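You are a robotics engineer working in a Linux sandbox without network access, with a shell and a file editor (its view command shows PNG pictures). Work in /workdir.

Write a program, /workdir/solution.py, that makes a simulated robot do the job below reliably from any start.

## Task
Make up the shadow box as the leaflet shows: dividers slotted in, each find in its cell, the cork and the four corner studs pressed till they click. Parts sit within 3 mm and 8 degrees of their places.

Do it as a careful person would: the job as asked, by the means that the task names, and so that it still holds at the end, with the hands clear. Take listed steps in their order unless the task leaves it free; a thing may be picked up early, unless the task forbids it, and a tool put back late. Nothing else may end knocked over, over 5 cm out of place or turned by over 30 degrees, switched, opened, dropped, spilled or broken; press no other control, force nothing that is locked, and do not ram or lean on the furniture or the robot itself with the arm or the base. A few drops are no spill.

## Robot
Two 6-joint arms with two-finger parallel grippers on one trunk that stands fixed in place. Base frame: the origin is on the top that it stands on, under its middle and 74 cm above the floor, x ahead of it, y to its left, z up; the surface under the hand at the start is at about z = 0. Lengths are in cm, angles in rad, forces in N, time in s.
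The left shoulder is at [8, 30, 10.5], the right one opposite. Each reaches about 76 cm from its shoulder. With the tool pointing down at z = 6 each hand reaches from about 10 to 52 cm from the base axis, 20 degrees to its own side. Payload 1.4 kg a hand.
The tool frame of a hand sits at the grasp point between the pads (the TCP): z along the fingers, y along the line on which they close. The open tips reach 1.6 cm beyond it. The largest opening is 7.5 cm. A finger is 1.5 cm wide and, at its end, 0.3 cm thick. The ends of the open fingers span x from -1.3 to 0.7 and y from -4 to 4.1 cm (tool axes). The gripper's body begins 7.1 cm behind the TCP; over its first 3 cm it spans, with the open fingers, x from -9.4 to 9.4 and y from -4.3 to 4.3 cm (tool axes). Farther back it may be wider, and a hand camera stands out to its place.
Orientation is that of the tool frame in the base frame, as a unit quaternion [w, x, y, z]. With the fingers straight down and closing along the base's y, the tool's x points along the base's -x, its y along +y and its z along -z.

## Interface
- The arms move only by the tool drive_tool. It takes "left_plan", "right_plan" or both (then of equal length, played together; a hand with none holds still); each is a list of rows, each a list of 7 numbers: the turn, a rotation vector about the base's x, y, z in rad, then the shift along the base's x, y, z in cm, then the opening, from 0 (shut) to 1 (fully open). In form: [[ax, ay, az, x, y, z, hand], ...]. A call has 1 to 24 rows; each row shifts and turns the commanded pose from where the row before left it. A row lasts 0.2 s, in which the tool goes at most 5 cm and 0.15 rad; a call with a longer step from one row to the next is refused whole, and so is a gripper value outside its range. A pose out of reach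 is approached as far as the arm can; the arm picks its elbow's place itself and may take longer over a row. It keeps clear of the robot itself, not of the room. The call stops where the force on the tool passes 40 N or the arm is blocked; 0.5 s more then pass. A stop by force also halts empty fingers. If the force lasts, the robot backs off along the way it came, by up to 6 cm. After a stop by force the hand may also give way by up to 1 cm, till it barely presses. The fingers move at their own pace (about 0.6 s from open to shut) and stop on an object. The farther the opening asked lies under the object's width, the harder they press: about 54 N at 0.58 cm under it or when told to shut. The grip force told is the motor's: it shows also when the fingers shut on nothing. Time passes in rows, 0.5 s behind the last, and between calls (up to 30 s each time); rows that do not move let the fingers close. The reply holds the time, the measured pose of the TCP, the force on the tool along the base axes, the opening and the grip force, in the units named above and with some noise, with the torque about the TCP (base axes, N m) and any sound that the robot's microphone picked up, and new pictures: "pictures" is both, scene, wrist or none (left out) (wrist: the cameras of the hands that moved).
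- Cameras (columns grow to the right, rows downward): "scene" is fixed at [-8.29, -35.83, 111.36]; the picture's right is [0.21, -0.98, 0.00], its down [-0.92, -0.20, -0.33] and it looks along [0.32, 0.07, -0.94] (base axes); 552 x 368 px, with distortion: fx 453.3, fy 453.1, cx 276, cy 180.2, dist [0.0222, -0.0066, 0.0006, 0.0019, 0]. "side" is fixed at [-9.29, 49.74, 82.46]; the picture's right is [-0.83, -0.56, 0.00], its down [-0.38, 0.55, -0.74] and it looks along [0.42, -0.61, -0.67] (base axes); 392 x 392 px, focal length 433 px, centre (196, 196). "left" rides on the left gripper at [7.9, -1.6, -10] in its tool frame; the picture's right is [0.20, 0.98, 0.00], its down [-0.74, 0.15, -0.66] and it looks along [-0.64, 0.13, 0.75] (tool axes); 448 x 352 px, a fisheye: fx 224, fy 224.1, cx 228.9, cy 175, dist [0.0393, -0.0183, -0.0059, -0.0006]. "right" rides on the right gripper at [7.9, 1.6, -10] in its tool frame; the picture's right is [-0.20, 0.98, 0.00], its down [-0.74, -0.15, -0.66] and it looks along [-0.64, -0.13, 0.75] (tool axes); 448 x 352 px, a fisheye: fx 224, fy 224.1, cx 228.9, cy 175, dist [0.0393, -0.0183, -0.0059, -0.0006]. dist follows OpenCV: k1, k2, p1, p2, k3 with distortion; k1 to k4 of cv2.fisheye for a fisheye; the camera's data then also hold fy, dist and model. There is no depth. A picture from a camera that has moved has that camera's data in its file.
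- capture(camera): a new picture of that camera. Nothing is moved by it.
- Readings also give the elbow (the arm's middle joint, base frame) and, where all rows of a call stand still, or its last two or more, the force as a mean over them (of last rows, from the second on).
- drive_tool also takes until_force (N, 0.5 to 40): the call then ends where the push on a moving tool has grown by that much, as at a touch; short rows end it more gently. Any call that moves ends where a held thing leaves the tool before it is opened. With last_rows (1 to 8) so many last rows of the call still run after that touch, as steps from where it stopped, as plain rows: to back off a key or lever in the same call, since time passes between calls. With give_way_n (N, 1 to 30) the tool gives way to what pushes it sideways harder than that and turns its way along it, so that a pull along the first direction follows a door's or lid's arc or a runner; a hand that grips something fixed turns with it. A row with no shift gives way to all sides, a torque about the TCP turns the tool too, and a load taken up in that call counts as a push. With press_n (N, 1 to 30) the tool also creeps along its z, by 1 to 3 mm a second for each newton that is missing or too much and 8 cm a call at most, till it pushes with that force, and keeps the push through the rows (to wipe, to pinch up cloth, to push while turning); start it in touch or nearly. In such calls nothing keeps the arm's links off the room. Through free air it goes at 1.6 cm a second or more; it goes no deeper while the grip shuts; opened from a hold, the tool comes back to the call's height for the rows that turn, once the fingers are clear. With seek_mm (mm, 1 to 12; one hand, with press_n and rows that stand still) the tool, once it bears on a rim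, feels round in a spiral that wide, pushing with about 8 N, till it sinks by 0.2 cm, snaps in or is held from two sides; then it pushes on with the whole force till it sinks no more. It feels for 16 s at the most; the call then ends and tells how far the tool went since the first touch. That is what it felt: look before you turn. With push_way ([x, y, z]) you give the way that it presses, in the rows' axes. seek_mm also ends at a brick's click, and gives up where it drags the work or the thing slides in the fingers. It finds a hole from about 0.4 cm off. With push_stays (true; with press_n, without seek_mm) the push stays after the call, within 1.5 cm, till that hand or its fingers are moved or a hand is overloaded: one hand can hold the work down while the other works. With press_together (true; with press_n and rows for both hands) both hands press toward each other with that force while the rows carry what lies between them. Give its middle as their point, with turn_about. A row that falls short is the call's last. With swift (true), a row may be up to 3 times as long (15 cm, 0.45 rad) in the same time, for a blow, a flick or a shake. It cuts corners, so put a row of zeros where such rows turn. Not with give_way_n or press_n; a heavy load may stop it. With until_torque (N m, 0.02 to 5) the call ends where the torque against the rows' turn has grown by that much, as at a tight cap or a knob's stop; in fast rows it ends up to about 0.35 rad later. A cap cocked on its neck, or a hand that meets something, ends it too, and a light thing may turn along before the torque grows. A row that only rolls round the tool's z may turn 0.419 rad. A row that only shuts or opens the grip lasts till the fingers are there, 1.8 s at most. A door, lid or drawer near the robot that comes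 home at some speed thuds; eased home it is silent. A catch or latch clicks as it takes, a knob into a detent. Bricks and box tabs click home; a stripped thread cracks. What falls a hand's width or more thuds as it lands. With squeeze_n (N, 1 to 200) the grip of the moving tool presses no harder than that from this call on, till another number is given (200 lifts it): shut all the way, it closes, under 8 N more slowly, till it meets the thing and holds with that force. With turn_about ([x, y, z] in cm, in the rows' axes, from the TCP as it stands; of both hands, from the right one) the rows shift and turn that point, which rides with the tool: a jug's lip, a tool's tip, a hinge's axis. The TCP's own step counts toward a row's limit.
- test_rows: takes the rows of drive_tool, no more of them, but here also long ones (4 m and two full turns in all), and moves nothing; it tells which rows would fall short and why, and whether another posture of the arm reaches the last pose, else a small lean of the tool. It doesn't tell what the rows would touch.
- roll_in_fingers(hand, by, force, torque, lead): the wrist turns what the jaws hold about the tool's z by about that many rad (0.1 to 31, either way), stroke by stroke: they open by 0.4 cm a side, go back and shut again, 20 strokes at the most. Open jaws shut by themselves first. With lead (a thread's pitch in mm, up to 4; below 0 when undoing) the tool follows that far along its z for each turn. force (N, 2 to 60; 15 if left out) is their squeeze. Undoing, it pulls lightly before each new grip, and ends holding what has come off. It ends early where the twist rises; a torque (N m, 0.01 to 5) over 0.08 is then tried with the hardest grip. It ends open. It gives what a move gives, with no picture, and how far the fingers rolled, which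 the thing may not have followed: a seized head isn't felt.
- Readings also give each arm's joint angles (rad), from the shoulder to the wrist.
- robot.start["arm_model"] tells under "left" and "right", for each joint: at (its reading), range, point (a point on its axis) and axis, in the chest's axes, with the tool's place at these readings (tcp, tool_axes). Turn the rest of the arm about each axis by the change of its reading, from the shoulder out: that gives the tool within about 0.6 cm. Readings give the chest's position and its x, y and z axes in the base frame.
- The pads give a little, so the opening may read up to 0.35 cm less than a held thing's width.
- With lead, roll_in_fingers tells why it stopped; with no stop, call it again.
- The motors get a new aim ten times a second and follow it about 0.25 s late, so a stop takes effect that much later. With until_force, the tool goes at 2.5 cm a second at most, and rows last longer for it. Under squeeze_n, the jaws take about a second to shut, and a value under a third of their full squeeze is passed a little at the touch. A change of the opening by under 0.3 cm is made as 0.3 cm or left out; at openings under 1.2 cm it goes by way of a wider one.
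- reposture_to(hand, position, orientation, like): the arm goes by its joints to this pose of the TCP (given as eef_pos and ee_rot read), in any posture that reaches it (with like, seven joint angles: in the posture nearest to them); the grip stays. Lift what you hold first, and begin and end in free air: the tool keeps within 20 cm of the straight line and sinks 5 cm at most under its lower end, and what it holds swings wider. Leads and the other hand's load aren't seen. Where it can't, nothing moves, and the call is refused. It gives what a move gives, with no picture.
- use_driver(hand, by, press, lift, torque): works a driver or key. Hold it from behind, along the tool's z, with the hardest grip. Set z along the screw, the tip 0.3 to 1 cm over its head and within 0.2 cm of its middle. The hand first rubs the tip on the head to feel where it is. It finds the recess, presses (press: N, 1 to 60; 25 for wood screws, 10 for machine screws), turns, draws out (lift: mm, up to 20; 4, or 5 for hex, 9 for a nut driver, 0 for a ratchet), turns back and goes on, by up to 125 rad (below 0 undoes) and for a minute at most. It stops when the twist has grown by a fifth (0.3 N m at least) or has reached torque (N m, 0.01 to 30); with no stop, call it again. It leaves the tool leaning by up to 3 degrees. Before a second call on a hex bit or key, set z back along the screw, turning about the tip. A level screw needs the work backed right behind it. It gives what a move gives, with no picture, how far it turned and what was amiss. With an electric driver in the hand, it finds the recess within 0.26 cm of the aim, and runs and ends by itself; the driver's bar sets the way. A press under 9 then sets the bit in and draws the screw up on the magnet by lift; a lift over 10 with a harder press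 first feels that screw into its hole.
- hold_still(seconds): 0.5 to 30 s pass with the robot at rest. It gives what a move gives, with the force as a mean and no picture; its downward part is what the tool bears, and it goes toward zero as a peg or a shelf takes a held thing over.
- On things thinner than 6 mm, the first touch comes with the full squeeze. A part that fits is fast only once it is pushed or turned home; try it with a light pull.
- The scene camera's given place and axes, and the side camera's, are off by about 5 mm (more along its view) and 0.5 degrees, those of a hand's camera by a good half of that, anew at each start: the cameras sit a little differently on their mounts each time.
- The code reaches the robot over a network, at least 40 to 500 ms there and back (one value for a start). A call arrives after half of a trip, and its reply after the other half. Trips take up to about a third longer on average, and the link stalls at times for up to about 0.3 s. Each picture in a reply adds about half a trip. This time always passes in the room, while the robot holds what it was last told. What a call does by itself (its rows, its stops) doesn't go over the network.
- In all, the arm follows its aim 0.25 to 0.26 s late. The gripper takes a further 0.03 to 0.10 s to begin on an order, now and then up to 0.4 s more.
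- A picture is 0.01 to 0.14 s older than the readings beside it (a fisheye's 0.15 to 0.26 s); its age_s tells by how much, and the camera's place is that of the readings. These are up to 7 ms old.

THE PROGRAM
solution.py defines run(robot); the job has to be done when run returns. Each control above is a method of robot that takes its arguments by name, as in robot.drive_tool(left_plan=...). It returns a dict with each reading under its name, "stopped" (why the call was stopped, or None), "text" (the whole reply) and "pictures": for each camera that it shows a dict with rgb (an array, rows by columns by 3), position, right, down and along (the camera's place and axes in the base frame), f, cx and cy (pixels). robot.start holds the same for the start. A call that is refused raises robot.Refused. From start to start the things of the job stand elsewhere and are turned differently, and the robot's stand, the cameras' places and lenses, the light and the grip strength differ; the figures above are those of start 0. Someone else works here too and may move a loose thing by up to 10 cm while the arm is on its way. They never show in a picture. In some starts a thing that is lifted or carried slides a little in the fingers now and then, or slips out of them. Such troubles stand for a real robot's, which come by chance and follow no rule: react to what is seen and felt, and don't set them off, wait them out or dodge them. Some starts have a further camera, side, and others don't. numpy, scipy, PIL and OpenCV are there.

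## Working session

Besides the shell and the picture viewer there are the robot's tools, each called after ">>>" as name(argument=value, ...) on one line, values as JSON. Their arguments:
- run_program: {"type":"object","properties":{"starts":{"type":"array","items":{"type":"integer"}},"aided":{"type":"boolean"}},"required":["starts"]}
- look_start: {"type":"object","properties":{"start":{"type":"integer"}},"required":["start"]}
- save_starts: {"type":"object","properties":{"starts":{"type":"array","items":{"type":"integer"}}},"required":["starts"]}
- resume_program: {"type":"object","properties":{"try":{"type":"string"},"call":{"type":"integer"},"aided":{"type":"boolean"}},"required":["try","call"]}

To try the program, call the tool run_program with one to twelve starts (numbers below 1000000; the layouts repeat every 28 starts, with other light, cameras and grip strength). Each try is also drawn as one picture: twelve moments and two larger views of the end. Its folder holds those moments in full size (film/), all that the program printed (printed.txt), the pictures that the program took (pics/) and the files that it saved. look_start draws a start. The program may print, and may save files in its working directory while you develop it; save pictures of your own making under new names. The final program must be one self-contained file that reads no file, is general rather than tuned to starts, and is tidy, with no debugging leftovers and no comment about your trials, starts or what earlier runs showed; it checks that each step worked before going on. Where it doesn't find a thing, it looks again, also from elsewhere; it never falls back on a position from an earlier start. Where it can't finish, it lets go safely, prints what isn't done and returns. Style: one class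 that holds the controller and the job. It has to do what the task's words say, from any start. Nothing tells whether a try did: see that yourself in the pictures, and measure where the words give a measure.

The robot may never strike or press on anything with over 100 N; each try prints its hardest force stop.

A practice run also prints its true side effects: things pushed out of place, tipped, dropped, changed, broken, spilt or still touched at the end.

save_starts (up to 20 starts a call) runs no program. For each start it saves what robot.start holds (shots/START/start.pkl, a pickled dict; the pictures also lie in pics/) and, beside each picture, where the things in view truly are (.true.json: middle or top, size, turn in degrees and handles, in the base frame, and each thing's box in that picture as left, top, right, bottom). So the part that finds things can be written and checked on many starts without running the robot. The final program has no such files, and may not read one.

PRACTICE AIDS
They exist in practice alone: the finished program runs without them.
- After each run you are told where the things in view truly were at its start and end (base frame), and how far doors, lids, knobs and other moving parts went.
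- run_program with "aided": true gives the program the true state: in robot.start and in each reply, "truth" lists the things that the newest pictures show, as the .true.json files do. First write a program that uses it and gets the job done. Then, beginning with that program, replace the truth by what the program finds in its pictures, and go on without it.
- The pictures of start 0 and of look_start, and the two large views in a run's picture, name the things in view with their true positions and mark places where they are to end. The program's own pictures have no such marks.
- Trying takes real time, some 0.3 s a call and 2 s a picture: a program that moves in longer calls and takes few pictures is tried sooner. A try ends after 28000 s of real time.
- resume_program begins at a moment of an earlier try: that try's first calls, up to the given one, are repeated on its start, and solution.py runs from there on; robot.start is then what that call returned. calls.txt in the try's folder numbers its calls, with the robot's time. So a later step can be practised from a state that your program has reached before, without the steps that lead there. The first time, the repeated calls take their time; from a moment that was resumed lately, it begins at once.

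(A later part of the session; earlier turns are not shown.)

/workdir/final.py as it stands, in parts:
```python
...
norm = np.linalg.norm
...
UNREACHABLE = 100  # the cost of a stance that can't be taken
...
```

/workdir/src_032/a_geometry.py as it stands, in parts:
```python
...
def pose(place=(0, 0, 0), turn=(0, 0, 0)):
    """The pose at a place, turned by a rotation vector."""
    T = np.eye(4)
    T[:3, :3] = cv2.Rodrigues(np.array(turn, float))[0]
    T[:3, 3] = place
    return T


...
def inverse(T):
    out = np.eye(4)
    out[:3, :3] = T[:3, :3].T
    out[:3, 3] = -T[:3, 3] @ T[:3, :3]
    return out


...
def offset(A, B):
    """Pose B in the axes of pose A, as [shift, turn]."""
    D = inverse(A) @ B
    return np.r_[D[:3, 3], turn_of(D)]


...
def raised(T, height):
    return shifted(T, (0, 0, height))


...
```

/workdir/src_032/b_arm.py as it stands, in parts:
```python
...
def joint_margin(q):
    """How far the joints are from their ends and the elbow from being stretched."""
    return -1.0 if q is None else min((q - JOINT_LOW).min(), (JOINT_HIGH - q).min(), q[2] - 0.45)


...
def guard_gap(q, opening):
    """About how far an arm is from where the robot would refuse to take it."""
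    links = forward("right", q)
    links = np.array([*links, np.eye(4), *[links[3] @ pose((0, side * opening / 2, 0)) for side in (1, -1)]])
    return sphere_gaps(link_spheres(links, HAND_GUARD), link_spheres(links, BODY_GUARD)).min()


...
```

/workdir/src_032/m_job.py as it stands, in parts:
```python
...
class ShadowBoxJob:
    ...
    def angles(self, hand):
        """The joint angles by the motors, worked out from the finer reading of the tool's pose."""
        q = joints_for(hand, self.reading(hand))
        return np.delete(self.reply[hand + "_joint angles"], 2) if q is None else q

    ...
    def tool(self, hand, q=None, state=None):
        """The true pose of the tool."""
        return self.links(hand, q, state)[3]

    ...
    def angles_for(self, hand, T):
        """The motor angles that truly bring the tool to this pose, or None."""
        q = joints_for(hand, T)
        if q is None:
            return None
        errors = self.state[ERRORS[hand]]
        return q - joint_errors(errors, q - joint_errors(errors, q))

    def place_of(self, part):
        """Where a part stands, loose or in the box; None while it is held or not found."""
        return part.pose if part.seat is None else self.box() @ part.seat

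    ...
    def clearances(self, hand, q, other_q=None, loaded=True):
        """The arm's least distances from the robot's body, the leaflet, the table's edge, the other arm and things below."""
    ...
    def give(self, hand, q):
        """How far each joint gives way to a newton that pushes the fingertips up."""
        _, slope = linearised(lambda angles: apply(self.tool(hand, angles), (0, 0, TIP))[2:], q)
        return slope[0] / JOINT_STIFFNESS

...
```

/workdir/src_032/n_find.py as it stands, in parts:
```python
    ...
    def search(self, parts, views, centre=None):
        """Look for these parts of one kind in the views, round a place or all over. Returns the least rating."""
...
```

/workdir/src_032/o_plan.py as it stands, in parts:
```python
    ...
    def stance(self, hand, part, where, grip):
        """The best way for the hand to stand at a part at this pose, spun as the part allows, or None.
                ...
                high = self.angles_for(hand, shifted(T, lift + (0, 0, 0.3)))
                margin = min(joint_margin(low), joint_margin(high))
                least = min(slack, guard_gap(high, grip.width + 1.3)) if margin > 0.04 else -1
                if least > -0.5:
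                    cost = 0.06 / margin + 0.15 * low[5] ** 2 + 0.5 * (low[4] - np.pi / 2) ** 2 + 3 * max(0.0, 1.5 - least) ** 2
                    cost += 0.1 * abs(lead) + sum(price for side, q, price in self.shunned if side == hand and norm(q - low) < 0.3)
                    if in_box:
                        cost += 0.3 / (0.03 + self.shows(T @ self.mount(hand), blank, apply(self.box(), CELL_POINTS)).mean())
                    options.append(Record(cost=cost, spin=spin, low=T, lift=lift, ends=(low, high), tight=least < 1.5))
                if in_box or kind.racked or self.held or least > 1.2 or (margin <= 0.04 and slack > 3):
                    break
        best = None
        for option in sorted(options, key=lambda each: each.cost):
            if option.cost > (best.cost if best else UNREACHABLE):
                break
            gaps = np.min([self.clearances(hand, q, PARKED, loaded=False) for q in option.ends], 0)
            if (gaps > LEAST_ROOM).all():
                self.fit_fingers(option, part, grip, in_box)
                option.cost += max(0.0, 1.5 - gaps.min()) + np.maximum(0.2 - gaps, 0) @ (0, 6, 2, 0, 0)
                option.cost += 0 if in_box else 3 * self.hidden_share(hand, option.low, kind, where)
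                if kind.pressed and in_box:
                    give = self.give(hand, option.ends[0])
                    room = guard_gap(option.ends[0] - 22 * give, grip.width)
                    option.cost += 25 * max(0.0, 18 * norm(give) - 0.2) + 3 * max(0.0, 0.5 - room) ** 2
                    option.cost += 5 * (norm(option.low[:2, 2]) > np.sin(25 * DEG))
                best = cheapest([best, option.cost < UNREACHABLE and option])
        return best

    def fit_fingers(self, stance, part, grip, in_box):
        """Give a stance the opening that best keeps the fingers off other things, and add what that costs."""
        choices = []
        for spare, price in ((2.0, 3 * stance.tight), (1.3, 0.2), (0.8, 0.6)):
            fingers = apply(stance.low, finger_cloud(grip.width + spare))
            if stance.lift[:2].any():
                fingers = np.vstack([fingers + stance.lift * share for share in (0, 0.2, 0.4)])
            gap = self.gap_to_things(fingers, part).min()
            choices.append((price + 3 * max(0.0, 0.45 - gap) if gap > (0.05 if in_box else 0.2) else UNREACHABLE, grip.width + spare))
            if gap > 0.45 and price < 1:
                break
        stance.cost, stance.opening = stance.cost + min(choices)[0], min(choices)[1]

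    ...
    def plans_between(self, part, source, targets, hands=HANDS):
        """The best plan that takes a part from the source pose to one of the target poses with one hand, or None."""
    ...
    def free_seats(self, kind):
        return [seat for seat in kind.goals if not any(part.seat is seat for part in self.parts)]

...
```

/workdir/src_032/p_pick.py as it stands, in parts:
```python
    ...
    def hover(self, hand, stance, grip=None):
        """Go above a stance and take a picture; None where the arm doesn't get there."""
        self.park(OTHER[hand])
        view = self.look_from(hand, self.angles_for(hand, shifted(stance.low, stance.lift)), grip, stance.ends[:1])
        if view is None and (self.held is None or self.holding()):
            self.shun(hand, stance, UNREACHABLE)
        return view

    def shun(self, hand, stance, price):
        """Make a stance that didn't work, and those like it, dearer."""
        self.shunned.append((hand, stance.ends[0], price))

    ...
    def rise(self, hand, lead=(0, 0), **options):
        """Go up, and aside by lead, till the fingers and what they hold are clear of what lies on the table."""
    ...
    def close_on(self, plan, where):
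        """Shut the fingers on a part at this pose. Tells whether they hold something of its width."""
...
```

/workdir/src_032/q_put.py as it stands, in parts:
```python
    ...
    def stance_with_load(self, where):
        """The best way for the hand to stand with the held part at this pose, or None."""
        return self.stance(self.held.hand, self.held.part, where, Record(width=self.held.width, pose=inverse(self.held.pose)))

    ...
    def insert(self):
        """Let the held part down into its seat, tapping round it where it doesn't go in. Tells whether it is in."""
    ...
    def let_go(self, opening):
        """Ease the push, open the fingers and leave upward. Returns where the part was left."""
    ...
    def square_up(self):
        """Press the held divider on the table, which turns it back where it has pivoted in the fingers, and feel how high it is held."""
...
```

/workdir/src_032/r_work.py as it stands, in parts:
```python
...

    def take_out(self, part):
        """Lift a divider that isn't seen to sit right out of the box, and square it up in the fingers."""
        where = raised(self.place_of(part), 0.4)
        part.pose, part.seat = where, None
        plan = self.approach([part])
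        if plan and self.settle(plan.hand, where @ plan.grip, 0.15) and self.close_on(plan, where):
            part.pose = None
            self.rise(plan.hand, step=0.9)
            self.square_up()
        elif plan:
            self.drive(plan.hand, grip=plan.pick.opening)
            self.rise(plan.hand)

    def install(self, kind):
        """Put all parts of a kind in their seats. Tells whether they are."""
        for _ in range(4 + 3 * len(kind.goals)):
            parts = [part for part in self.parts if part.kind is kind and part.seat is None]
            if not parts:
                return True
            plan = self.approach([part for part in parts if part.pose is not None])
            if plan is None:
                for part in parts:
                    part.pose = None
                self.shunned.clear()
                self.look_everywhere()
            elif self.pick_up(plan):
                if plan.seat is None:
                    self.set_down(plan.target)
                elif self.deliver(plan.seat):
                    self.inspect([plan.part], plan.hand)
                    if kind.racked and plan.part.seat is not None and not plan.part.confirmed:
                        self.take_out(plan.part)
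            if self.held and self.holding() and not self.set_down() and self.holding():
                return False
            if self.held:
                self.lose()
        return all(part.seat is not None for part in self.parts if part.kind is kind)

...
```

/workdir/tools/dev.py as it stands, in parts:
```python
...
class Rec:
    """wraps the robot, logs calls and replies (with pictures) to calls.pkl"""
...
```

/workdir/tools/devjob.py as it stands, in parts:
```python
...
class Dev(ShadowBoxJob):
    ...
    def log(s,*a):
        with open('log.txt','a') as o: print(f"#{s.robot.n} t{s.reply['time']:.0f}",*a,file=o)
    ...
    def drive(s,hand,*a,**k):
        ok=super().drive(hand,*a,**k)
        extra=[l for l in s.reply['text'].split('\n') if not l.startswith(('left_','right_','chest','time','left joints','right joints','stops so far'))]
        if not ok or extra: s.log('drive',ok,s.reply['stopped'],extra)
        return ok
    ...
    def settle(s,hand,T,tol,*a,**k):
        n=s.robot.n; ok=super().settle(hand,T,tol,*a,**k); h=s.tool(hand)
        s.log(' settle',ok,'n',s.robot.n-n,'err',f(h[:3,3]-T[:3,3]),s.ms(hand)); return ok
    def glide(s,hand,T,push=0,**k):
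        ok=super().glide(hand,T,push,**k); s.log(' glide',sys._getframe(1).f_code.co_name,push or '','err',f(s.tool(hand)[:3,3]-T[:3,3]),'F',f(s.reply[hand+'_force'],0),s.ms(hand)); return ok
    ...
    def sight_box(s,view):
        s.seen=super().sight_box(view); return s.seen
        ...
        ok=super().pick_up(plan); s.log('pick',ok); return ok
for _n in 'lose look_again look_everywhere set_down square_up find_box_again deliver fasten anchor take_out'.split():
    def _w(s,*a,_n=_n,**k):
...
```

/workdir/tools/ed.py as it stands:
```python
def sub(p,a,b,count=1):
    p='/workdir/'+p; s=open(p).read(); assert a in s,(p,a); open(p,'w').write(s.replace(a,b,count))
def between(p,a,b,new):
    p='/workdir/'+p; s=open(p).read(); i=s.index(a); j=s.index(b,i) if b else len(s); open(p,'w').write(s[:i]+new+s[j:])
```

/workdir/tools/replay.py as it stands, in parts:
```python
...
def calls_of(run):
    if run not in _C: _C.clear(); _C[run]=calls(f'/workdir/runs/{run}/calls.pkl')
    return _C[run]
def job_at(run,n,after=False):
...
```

```bash
cd /workdir && sed -n '/^def link_spheres/,$p' src/b_arm.py; cat > /tmp/w/t14.py <<'EOF'
import sys; sys.path.insert(0,'/workdir/tools')
from replay import *
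np.set_printoptions(precision=2,suppress=True,linewidth=150)
run='032_start177'; job=job_at(run,493); C=calls_of(run)
for n in (497,498,499,502,503):
    job.reply=C[n][2]; q=job.angles('left'); print(n,q,'%.2f'%guard_gap(q,job.reply['left_opening']),['%.2f'%guard_gap(q-p*job.give('left',q),1.2) for p in (6,12,22)],'open %.2f'%guard_gap(q,3.2))
job.reply=C[494][2]; part=job.held.part; st=job.stance_with_load(job.box()@job.free_seats(part.kind)[0]); print(st.cost,st.ends[0],st.opening)
job.held=None; job.stances={}; part.seat=job.free_seats(part.kind)[0]; W=job.place_of(part); print(W[:3,3])
for g in GRIPS['corner stud']:
    for h in HANDS:
        s=job.stance(h,part,W,g)
        if s: print(h,'lean %.0f'%(np.arcsin(g.pose[0,2])/DEG),'price %.1f cost %.1f gap %.1f'%(g.price,s.cost,guard_gap(s.ends[0],s.opening)),end=' | ')
EOF
python /tmp/w/t14.py
```

```text
def link_spheres(links, table=LINK_SPHERES):
    """The spheres round an arm whose links stand at these poses, as rows of (x, y, z, radius)."""
    frames = links[table[:, 0].astype(int)]
    return np.c_[np.einsum("nij,nj->ni", frames[:, :3, :3], table[:, 1:4]) + frames[:, :3, 3], table[:, 4]]


def finger_spheres(links):
    return np.c_[apply(links[3], FINGER_SPHERES[:, :3]), FINGER_SPHERES[:, 3]]


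def sphere_gaps(some, others):
    return norm(some[:, None, :3] - others[:, :3], axis=2) - some[:, 3:] - others[:, 3]


def body_gaps(links):
    """The gaps from the spheres round the hand to those round the feet, the mast and its own upper arm."""
    arm = link_spheres(links)
    return sphere_gaps(np.vstack([arm[HAND_SPHERES], finger_spheres(links)]), np.vstack([FIXED_SPHERES, arm[LINK_SPHERES[:, 0] == 0]]))


def guard_gap(q, opening):
    """About how far an arm is from where the robot would refuse to take it."""
    links = forward("right", q)
    links = np.array([*links, np.eye(4), *[links[3] @ pose((0, side * opening / 2, 0)) for side in (1, -1)]])
    return sphere_gaps(link_spheres(links, HAND_GUARD), link_spheres(links, BODY_GUARD)).min()


def finger_cloud(opening):
    """Points all over the lower part of both fingers, in the tool's axes."""
    sections = np.array(FINGER_SECTIONS)[::-1].T
    z = TIP - np.array([0, 0.3, 0.6, 1, 1.4, 1.9, 2.4, 3, 3.7, 4.5])
    x = np.linspace(0.66, np.interp(z, sections[0], sections[1]), 7)
    y = opening / 2 + np.outer([0, 1], np.interp(z, sections[0], sections[2]))
    return np.stack(np.broadcast_arrays(x[:, None], np.r_[y, -y], z), -1).reshape(-1, 3)


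497 [ 0.7  -0.51  2.48  1.23  1.55  1.16] 0.43 ['0.18', '0.05', '-0.00'] open -0.30
498 [ 0.7  -0.51  2.51  1.21  1.55  1.16] 0.27 ['0.09', '0.04', '-0.42'] open -0.47
499 [ 0.69 -0.51  2.51  1.2   1.55  1.15] 0.30 ['0.11', '0.05', '-0.45'] open -0.44
502 [ 0.7  -0.52  2.52  1.2   1.55  1.15] -0.57 ['0.01', '-0.04', '-0.56'] open -0.55
503 [ 0.7  -0.52  2.49  1.23  1.55  1.16] -0.55 ['-0.04', '-0.14', '-0.24'] open -0.53
16.433314525614996 [ 0.69 -0.51  2.52  1.19  1.55  1.15] 3.25
[12.37 18.99  3.18]
left lean 0 price 0.0 cost 3.7 gap 0.8 | left lean 0 price 0.1 cost 12.9 gap 0.5 | left lean -0 price 0.1 cost 3.7 gap 0.8 | left lean 0 price 0.5 cost 17.9 gap -0.4 | right lean 0 price 0.5 cost 13.5 gap 0.5 | left lean -0 price 0.5 cost 6.2 gap 0.9 | right lean -0 price 0.5 cost 8.4 gap 1.3 | left lean 0 price 1.1 cost 22.2 gap -0.5 | right lean 0 price 1.1 cost 9.3 gap 0.8 | left lean -0 price 1.1 cost 13.8 gap 0.8 | right lean -0 price 1.1 cost 10.9 gap 1.2 | left lean 0 price 1.8 cost 34.0 gap -0.3 | right lean 0 price 1.8 cost 9.3 gap 1.0 | left lean -0 price 1.8 cost 17.5 gap -0.0 | right lean -0 price 1.8 cost 12.9 gap 0.9 | left lean 0 price 2.2 cost 2.2 gap 1.4 | left lean 0 price 2.2 cost 6.8 gap 0.3 | left lean 0 price 2.3 cost 7.4 gap 1.0 | left lean 0 price 2.3 cost 19.6 gap -0.2 | left lean -0 price 2.3 cost 2.2 gap 1.4 | left lean -0 price 2.3 cost 6.4 gap 0.4 | right lean 0 price 2.5 cost 12.4 gap 0.9 | left lean 0 price 2.7 cost 25.1 gap 0.4 | right lean 0 price 2.7 cost 15.6 gap -0.0 | left lean 0 price 2.7 cost 12.8 gap -0.1 | right lean 0 price 2.7 cost 6.4 gap 1.0 | left lean -0 price 2.7 cost 4.6 gap 1.0 | right lean -0 price 2.7 cost 5.4 gap 1.9 | left lean -0 price 2.7 cost 7.9 gap 0.3 | right lean -0 price 2.7 cost 13.8 gap 0.8 | left lean 0 price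 3.3 cost 43.3 gap -0.2 | right lean 0 price 3.3 cost 11.9 gap 0.2 | left lean 0 price 3.3 cost 19.6 gap -0.3 | right lean 0 price 3.3 cost 7.7 gap 1.3 | left lean -0 price 3.3 cost 12.2 gap 1.0 | right lean -0 price 3.3 cost 9.9 gap 1.7 | left lean -0 price 3.3 cost 15.8 gap -0.0 | right lean -0 price 3.3 cost 12.5 gap 0.6 | left lean -0 price 4.0 cost 15.4 gap 0.6 | right lean -0 price 4.0 cost 11.8 gap 1.1 | left lean -0 price 4.0 cost 16.5 gap 0.0 | right lean -0 price 4.0 cost 15.5 gap 0.3 | 
```

```bash
cd /workdir && cat > /tmp/w/t15.py <<'EOF'
import sys; sys.path.insert(0,'/workdir/tools')
from replay import *
np.set_printoptions(precision=2,suppress=True,linewidth=150)
run='032_start177'; job=job_at(run,493); C=calls_of(run)
job.reply=C[494][2]; part=job.held.part; W=job.box()@job.free_seats(part.kind)[0]; h='left'
for name,g in (('ideal',GRIPS['corner stud'][0].pose),('held',inverse(job.held.pose))):
    print(name,g[:3,3])
    for spin in part.kind.spins:
        T=W@spin@g; low=job.angles_for(h,raised(T,-0.3)); high=job.angles_for(h,raised(T,3.0))
        if joint_margin(low)>0.04 and guard_gap(low,2.55)>-0.5:
            print(' ',low,'guard %.2f %.2f'%(guard_gap(low,2.55),guard_gap(high,2.55)),'clear',np.min([job.clearances(h,q,PARKED,loaded=False) for q in (low,high)],0))
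EOF
python /tmp/w/t15.py
```

```text
ideal [-0.   -0.01  1.75]
  [ 1.38 -0.59  2.55  1.24  1.55 -1.57] guard -0.25 0.86 clear [ 2.84 30.15 14.06 34.14  6.  ]
  [ 1.36 -0.53  2.53  1.21  1.55 -1.32] guard -0.09 0.72 clear [ 3.07 30.47 14.46 33.12  6.  ]
  [ 1.33 -0.48  2.51  1.18  1.55 -1.09] guard -0.24 0.62 clear [ 3.44 31.33 14.69 32.29  6.  ]
  [ 1.29 -0.44  2.48  1.16  1.55 -0.87] guard -0.30 0.60 clear [ 3.98 31.58 14.81 31.73  6.  ]
  [ 1.23 -0.4   2.46  1.14  1.55 -0.67] guard -0.26 0.65 clear [ 2.94 31.41 14.85 31.51  6.  ]
  [ 0.91 -0.37  2.44  1.13  1.55  0.32] guard 0.93 1.72 clear [ 0.48 29.28 13.48 35.53  6.  ]
  [ 0.85 -0.39  2.46  1.14  1.55  0.52] guard 0.83 1.63 clear [ 2.07 29.08 12.75 36.95  6.  ]
  [ 0.79 -0.42  2.47  1.15  1.55  0.72] guard 0.45 1.30 clear [ 4.08 29.35 11.86 38.37  6.  ]
  [ 0.74 -0.46  2.5   1.17  1.55  0.93] guard 0.08 0.98 clear [ 3.66 29.14 10.83 38.39  6.  ]
  [ 0.7  -0.51  2.52  1.19  1.55  1.16] guard -0.25 0.69 clear [ 3.21 29.14  9.7  36.21  6.  ]
held [0.   0.1  1.63]
  [ 1.39 -0.59  2.56  1.23  1.55 -1.56] guard -0.37 0.73 clear [ 2.86 30.19 14.17 34.08  6.  ]
  [ 1.37 -0.53  2.53  1.2   1.55 -1.31] guard -0.15 0.59 clear [ 3.05 30.5  14.56 33.03  6.  ]
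  [ 1.34 -0.48  2.51  1.17  1.55 -1.08] guard -0.27 0.52 clear [ 3.46 31.34 14.78 32.17  6.  ]
  [ 1.29 -0.43  2.49  1.15  1.55 -0.87] guard -0.30 0.53 clear [ 4.03 31.57 14.9  31.6   6.  ]
  [ 1.24 -0.4   2.46  1.13  1.55 -0.66] guard -0.23 0.61 clear [ 2.86 31.38 14.95 31.37  6.  ]
  [ 0.91 -0.36  2.44  1.12  1.55  0.32] guard 1.05 1.77 clear [ 0.43 29.14 13.57 35.49  6.  ]
  [ 0.84 -0.38  2.46  1.13  1.55  0.51] guard 0.94 1.68 clear [ 2.   28.93 12.83 36.95  6.  ]
  [ 0.78 -0.42  2.48  1.14  1.55  0.72] guard 0.56 1.34 clear [ 4.   29.19 11.92 38.4   6.  ]
  [ 0.73 -0.46  2.5   1.16  1.55  0.93] guard 0.18 1.01 clear [ 3.7  28.99 10.87 38.4   6.  ]
  [ 0.69 -0.51  2.52  1.19  1.55  1.15] guard -0.17 0.70 clear [ 3.21 28.99  9.72 36.24  6.  ]
  [ 0.67 -0.56  2.55  1.22  1.55  1.39] guard -0.46 0.43 clear [ 2.91 29.46  8.53 34.49  6.  ]
```

```bash
cd /workdir && cat > /tmp/w/e6.py <<'EOF'
import sys; sys.path.insert(0,'/workdir/tools')
from ed import *
sub('src/o_plan.py','''        choices = []
        for spare, price in''','''        choices, least = [], -0.15 if self.held else 0.05 if in_box else 0.2
        for spare, price in''')
sub('src/o_plan.py','''if gap > (0.05 if in_box else 0.2) else UNREACHABLE''','''if gap > least else UNREACHABLE''')
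sub('src/o_plan.py','''ends=(low, high), tight=least < 1.5))''','''ends=(low, high), way_in=[low], tight=least < 1.5))''')
sub('src/o_plan.py','''                    room = guard_gap(option.ends[0] - 22 * give, grip.width)
''','''                    room = guard_gap(option.ends[0] - 22 * give, grip.width)
                    option.way_in.append(option.ends[0] - 18 * give)
''')
sub('src/p_pick.py','grip, stance.ends[:1])','grip, stance.way_in)')
between('src/r_work.py','''    def take_out(''','''    def install(''','''    def regrip(self, part, higher):
        """Take a seated part in the fingers, this much higher than usual, in a stance not used for that yet. Tells whether it is held."""
        self.stances.clear()
        expected = self.place_of(part)
        plan = self.plans_between(part, expected, [expected])
        view = plan and self.hover(plan.hand, plan.pick, plan.pick.opening)
        box = self.sight_box(view) if view else None
        if box is None or norm(offset(expected, box @ part.seat)[:2]) > 1.5:
            return False
        self.shun(plan.hand, plan.pick, 10)
        where = raised(box @ part.seat, higher)
        if self.settle(plan.hand, where @ plan.grip, 0.12, upright=1) and self.close_on(plan, where):
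            self.held.opening = plan.pick.opening
            return True
        self.drive(plan.hand, grip=plan.pick.opening)
        self.rise(plan.hand)
        return False

    def mend(self, part):
        """Press a part on again that hasn't clicked. Lift a divider out again that isn't seen to sit right."""
        for _ in range(5 * (part.seat is not None)):
            if part.kind.racked and not part.confirmed and self.regrip(part, 0.4):
                part.seat = None
                self.rise(self.held.hand, step=0.9)
                return self.square_up()
            if not part.home and self.regrip(part, 0.25):
                self.press(self.tool(self.held.hand))
                self.let_go(self.held.opening)
                part.home = bool(self.clicked)

''')
sub('src/r_work.py','''                    if kind.racked and plan.part.seat is not None and not plan.part.confirmed:
                        self.take_out(plan.part)
''','''                    self.mend(plan.part)
''')
sub('tools/devjob.py','anchor take_out','anchor regrip')
EOF
python /tmp/w/e6.py; python /tmp/w/t14.py 2>&1 | sed -n 6p; python - <<'EOF'
import re,glob,collections
c=collections.Counter()
for f in sorted(glob.glob('/workdir/runs/03[12]_start*/log.txt')):
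    cur=None
    for l in open(f):
        if 'PLAN' in l: cur=[] if ('stud' in l or 'cork' in l) else None; k='stud' if 'stud' in l else 'cork'
        elif cur is not None:
            m=re.search(r'glide press (\S+)',l)
            if m and m[1]!='1': cur.append(m[1])
            if 'fasten ->' in l: c[k,cur.count('6'),cur[-1] if cur else '']+=1
print(sorted(c.items()))
EOF
cat > tools/sol_forced.py <<'EOF'
import sys; sys.path.insert(0,'/workdir/tools')
from devjob import *
import resource,traceback
class Forced(Dev):
    """exercises the repairs: one long and one short divider count as unseen, the cork and one stud are not pressed at first"""
    done=set()
    def inspect(s,parts,hand):
        super().inspect(parts,hand); p=parts[0]
        if len(parts)==1 and p.kind.racked and p.kind.name not in s.done and (p.kind.radius>10 or len(s.free_seats(p.kind))==1):
            s.done.add(p.kind.name); p.confirmed=False; s.log('FORCED unseen')
    def press(s,touch,hard=True):
        if s.held.part.seat is None and s.held.part.kind.name not in s.done: return s.glide(s.held.hand,raised(touch,-0.3),3,step=0.6,still=1)
        super().press(touch,hard)
    def mend(s,part):
        if part.kind.pressed: s.done.add(part.kind.name)
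        super().mend(part)
def run(robot):
    job=(Forced if int(os.getcwd().split('start')[-1]) in FORCED else Dev)(Rec(robot)); job.patience=16; job.limit=2400; job.log(SOURCE)
    for stage in (job.make_up,job.wind_up):
        try: stage()
        except Abort: print('aborted'); job.patience=999
        except Exception as e: job.log('EXC',traceback.format_exc()); print('EXC',repr(e)[:100])
    m=[p.kind.name for p in job.parts if p.seat is None]; print('missing',len(m),m[:1],'unseen',[p.kind.name for p in job.parts if p.seat is not None and not p.confirmed],'loose',[p.kind.name for p in job.parts if p.seat is not None and not p.home])
FORCED=(178,179,181)
EOF
cp tools/sol_forced.py solution.py; tools/build.sh
```

```text
3.592398296596122 [ 0.84 -0.38  2.46  1.13  1.55  0.51] 2.55
[(('cork', 1, '12'), 3), (('cork', 1, '18'), 20), (('cork', 1, '21.5'), 1), (('stud', 1, '12'), 55), (('stud', 1, '18'), 30), (('stud', 1, '29'), 9), (('stud', 1, '6'), 1), (('stud', 2, '12'), 1)]
  2165  15257 119054 final.py
```

```bash
cd /workdir && python - <<'EOF'
import re,glob
for f in sorted(glob.glob('/workdir/runs/03[12]_start*/log.txt')):
    cur=None
    for l in open(f):
        if 'PLAN' in l: cur=[] if 'stud' in l else None; head=re.search(r'lean \d+',l); head=head and head[0]; cl=''
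        elif cur is not None:
            m=re.search(r'close True.*(\[.*\])',l)
            if m: cl=m[1]
            m=re.search(r'glide press (\S+).*F \[\S+ \S+ (\S+)\] miss \[\S+ \S+ (\S+)\]',l)
            if m: cur.append('%s:%sN/%s'%m.groups())
            if re.search(r'snap|pop',l): cur.append(re.search(r'snap|pop',l)[0].upper())
            if 'fasten ->' in l and any(c.startswith('29') for c in cur): print(f[14:26],head,cl,' '.join(cur))
EOF
```

```text
031_start152 lean 20 [0.09 -0.05 0.13] 6:6N/-0.09 12:12N/-0.19 18:18N/-0.40 21.5:22N/-0.62 25:25N/-0.69 29:27N/-1.19 1:-0N/-0.08 SNAP
031_start155 lean 20 [0.03 0.01 0.06] 6:10N/-0.08 12:12N/-0.24 18:18N/-0.36 21.5:22N/-0.57 25:25N/-0.93 29:28N/-1.02 1:2N/-0.08 SNAP
032_start158 lean 10 [0.06 0.10 0.12] 6:7N/0.02 12:14N/-0.07 18:20N/-0.20 21.5:23N/-0.27 25:27N/-0.54 29:31N/-0.78 1:2N/0.04 SNAP
032_start158 lean 10 [-0.01 -0.01 0.12] 6:9N/-0.05 12:15N/-0.12 18:21N/-0.25 21.5:23N/-0.39 25:26N/-0.67 29:30N/-0.76 1:3N/-0.09 SNAP
032_start161 lean 10 [0.03 0.05 0.10] 6:10N/-0.03 12:15N/-0.22 18:21N/-0.29 21.5:26N/-0.32 25:30N/-0.38 29:31N/-0.64 1:3N/-0.03 SNAP
032_start169 lean 10 [-0.01 -0.05 0.07] 6:10N/-0.06 12:15N/-0.23 18:21N/-0.27 21.5:26N/-0.30 25:28N/-0.62 SNAP 29:31N/-0.77 1:1N/-0.06
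032_start173 lean 10 [0.02 -0.00 0.15] 6:7N/0.07 12:12N/-0.06 18:21N/-0.11 21.5:24N/-0.17 25:27N/-0.64 29:30N/-0.68 1:1N/0.04 SNAP
032_start174 lean 10 [0.03 0.02 0.18] 6:10N/0.05 12:14N/-0.12 18:20N/-0.18 21.5:24N/-0.23 25:26N/-0.40 29:30N/-0.78 1:2N/0.00 SNAP
032_start177 lean 10 [0.10 -0.00 0.08] 6:10N/0.08 12:16N/-0.06 18:21N/-0.13 21.5:24N/-0.35 25:27N/-0.48 SNAP 29:32N/-0.51 1:6N/0.01
```

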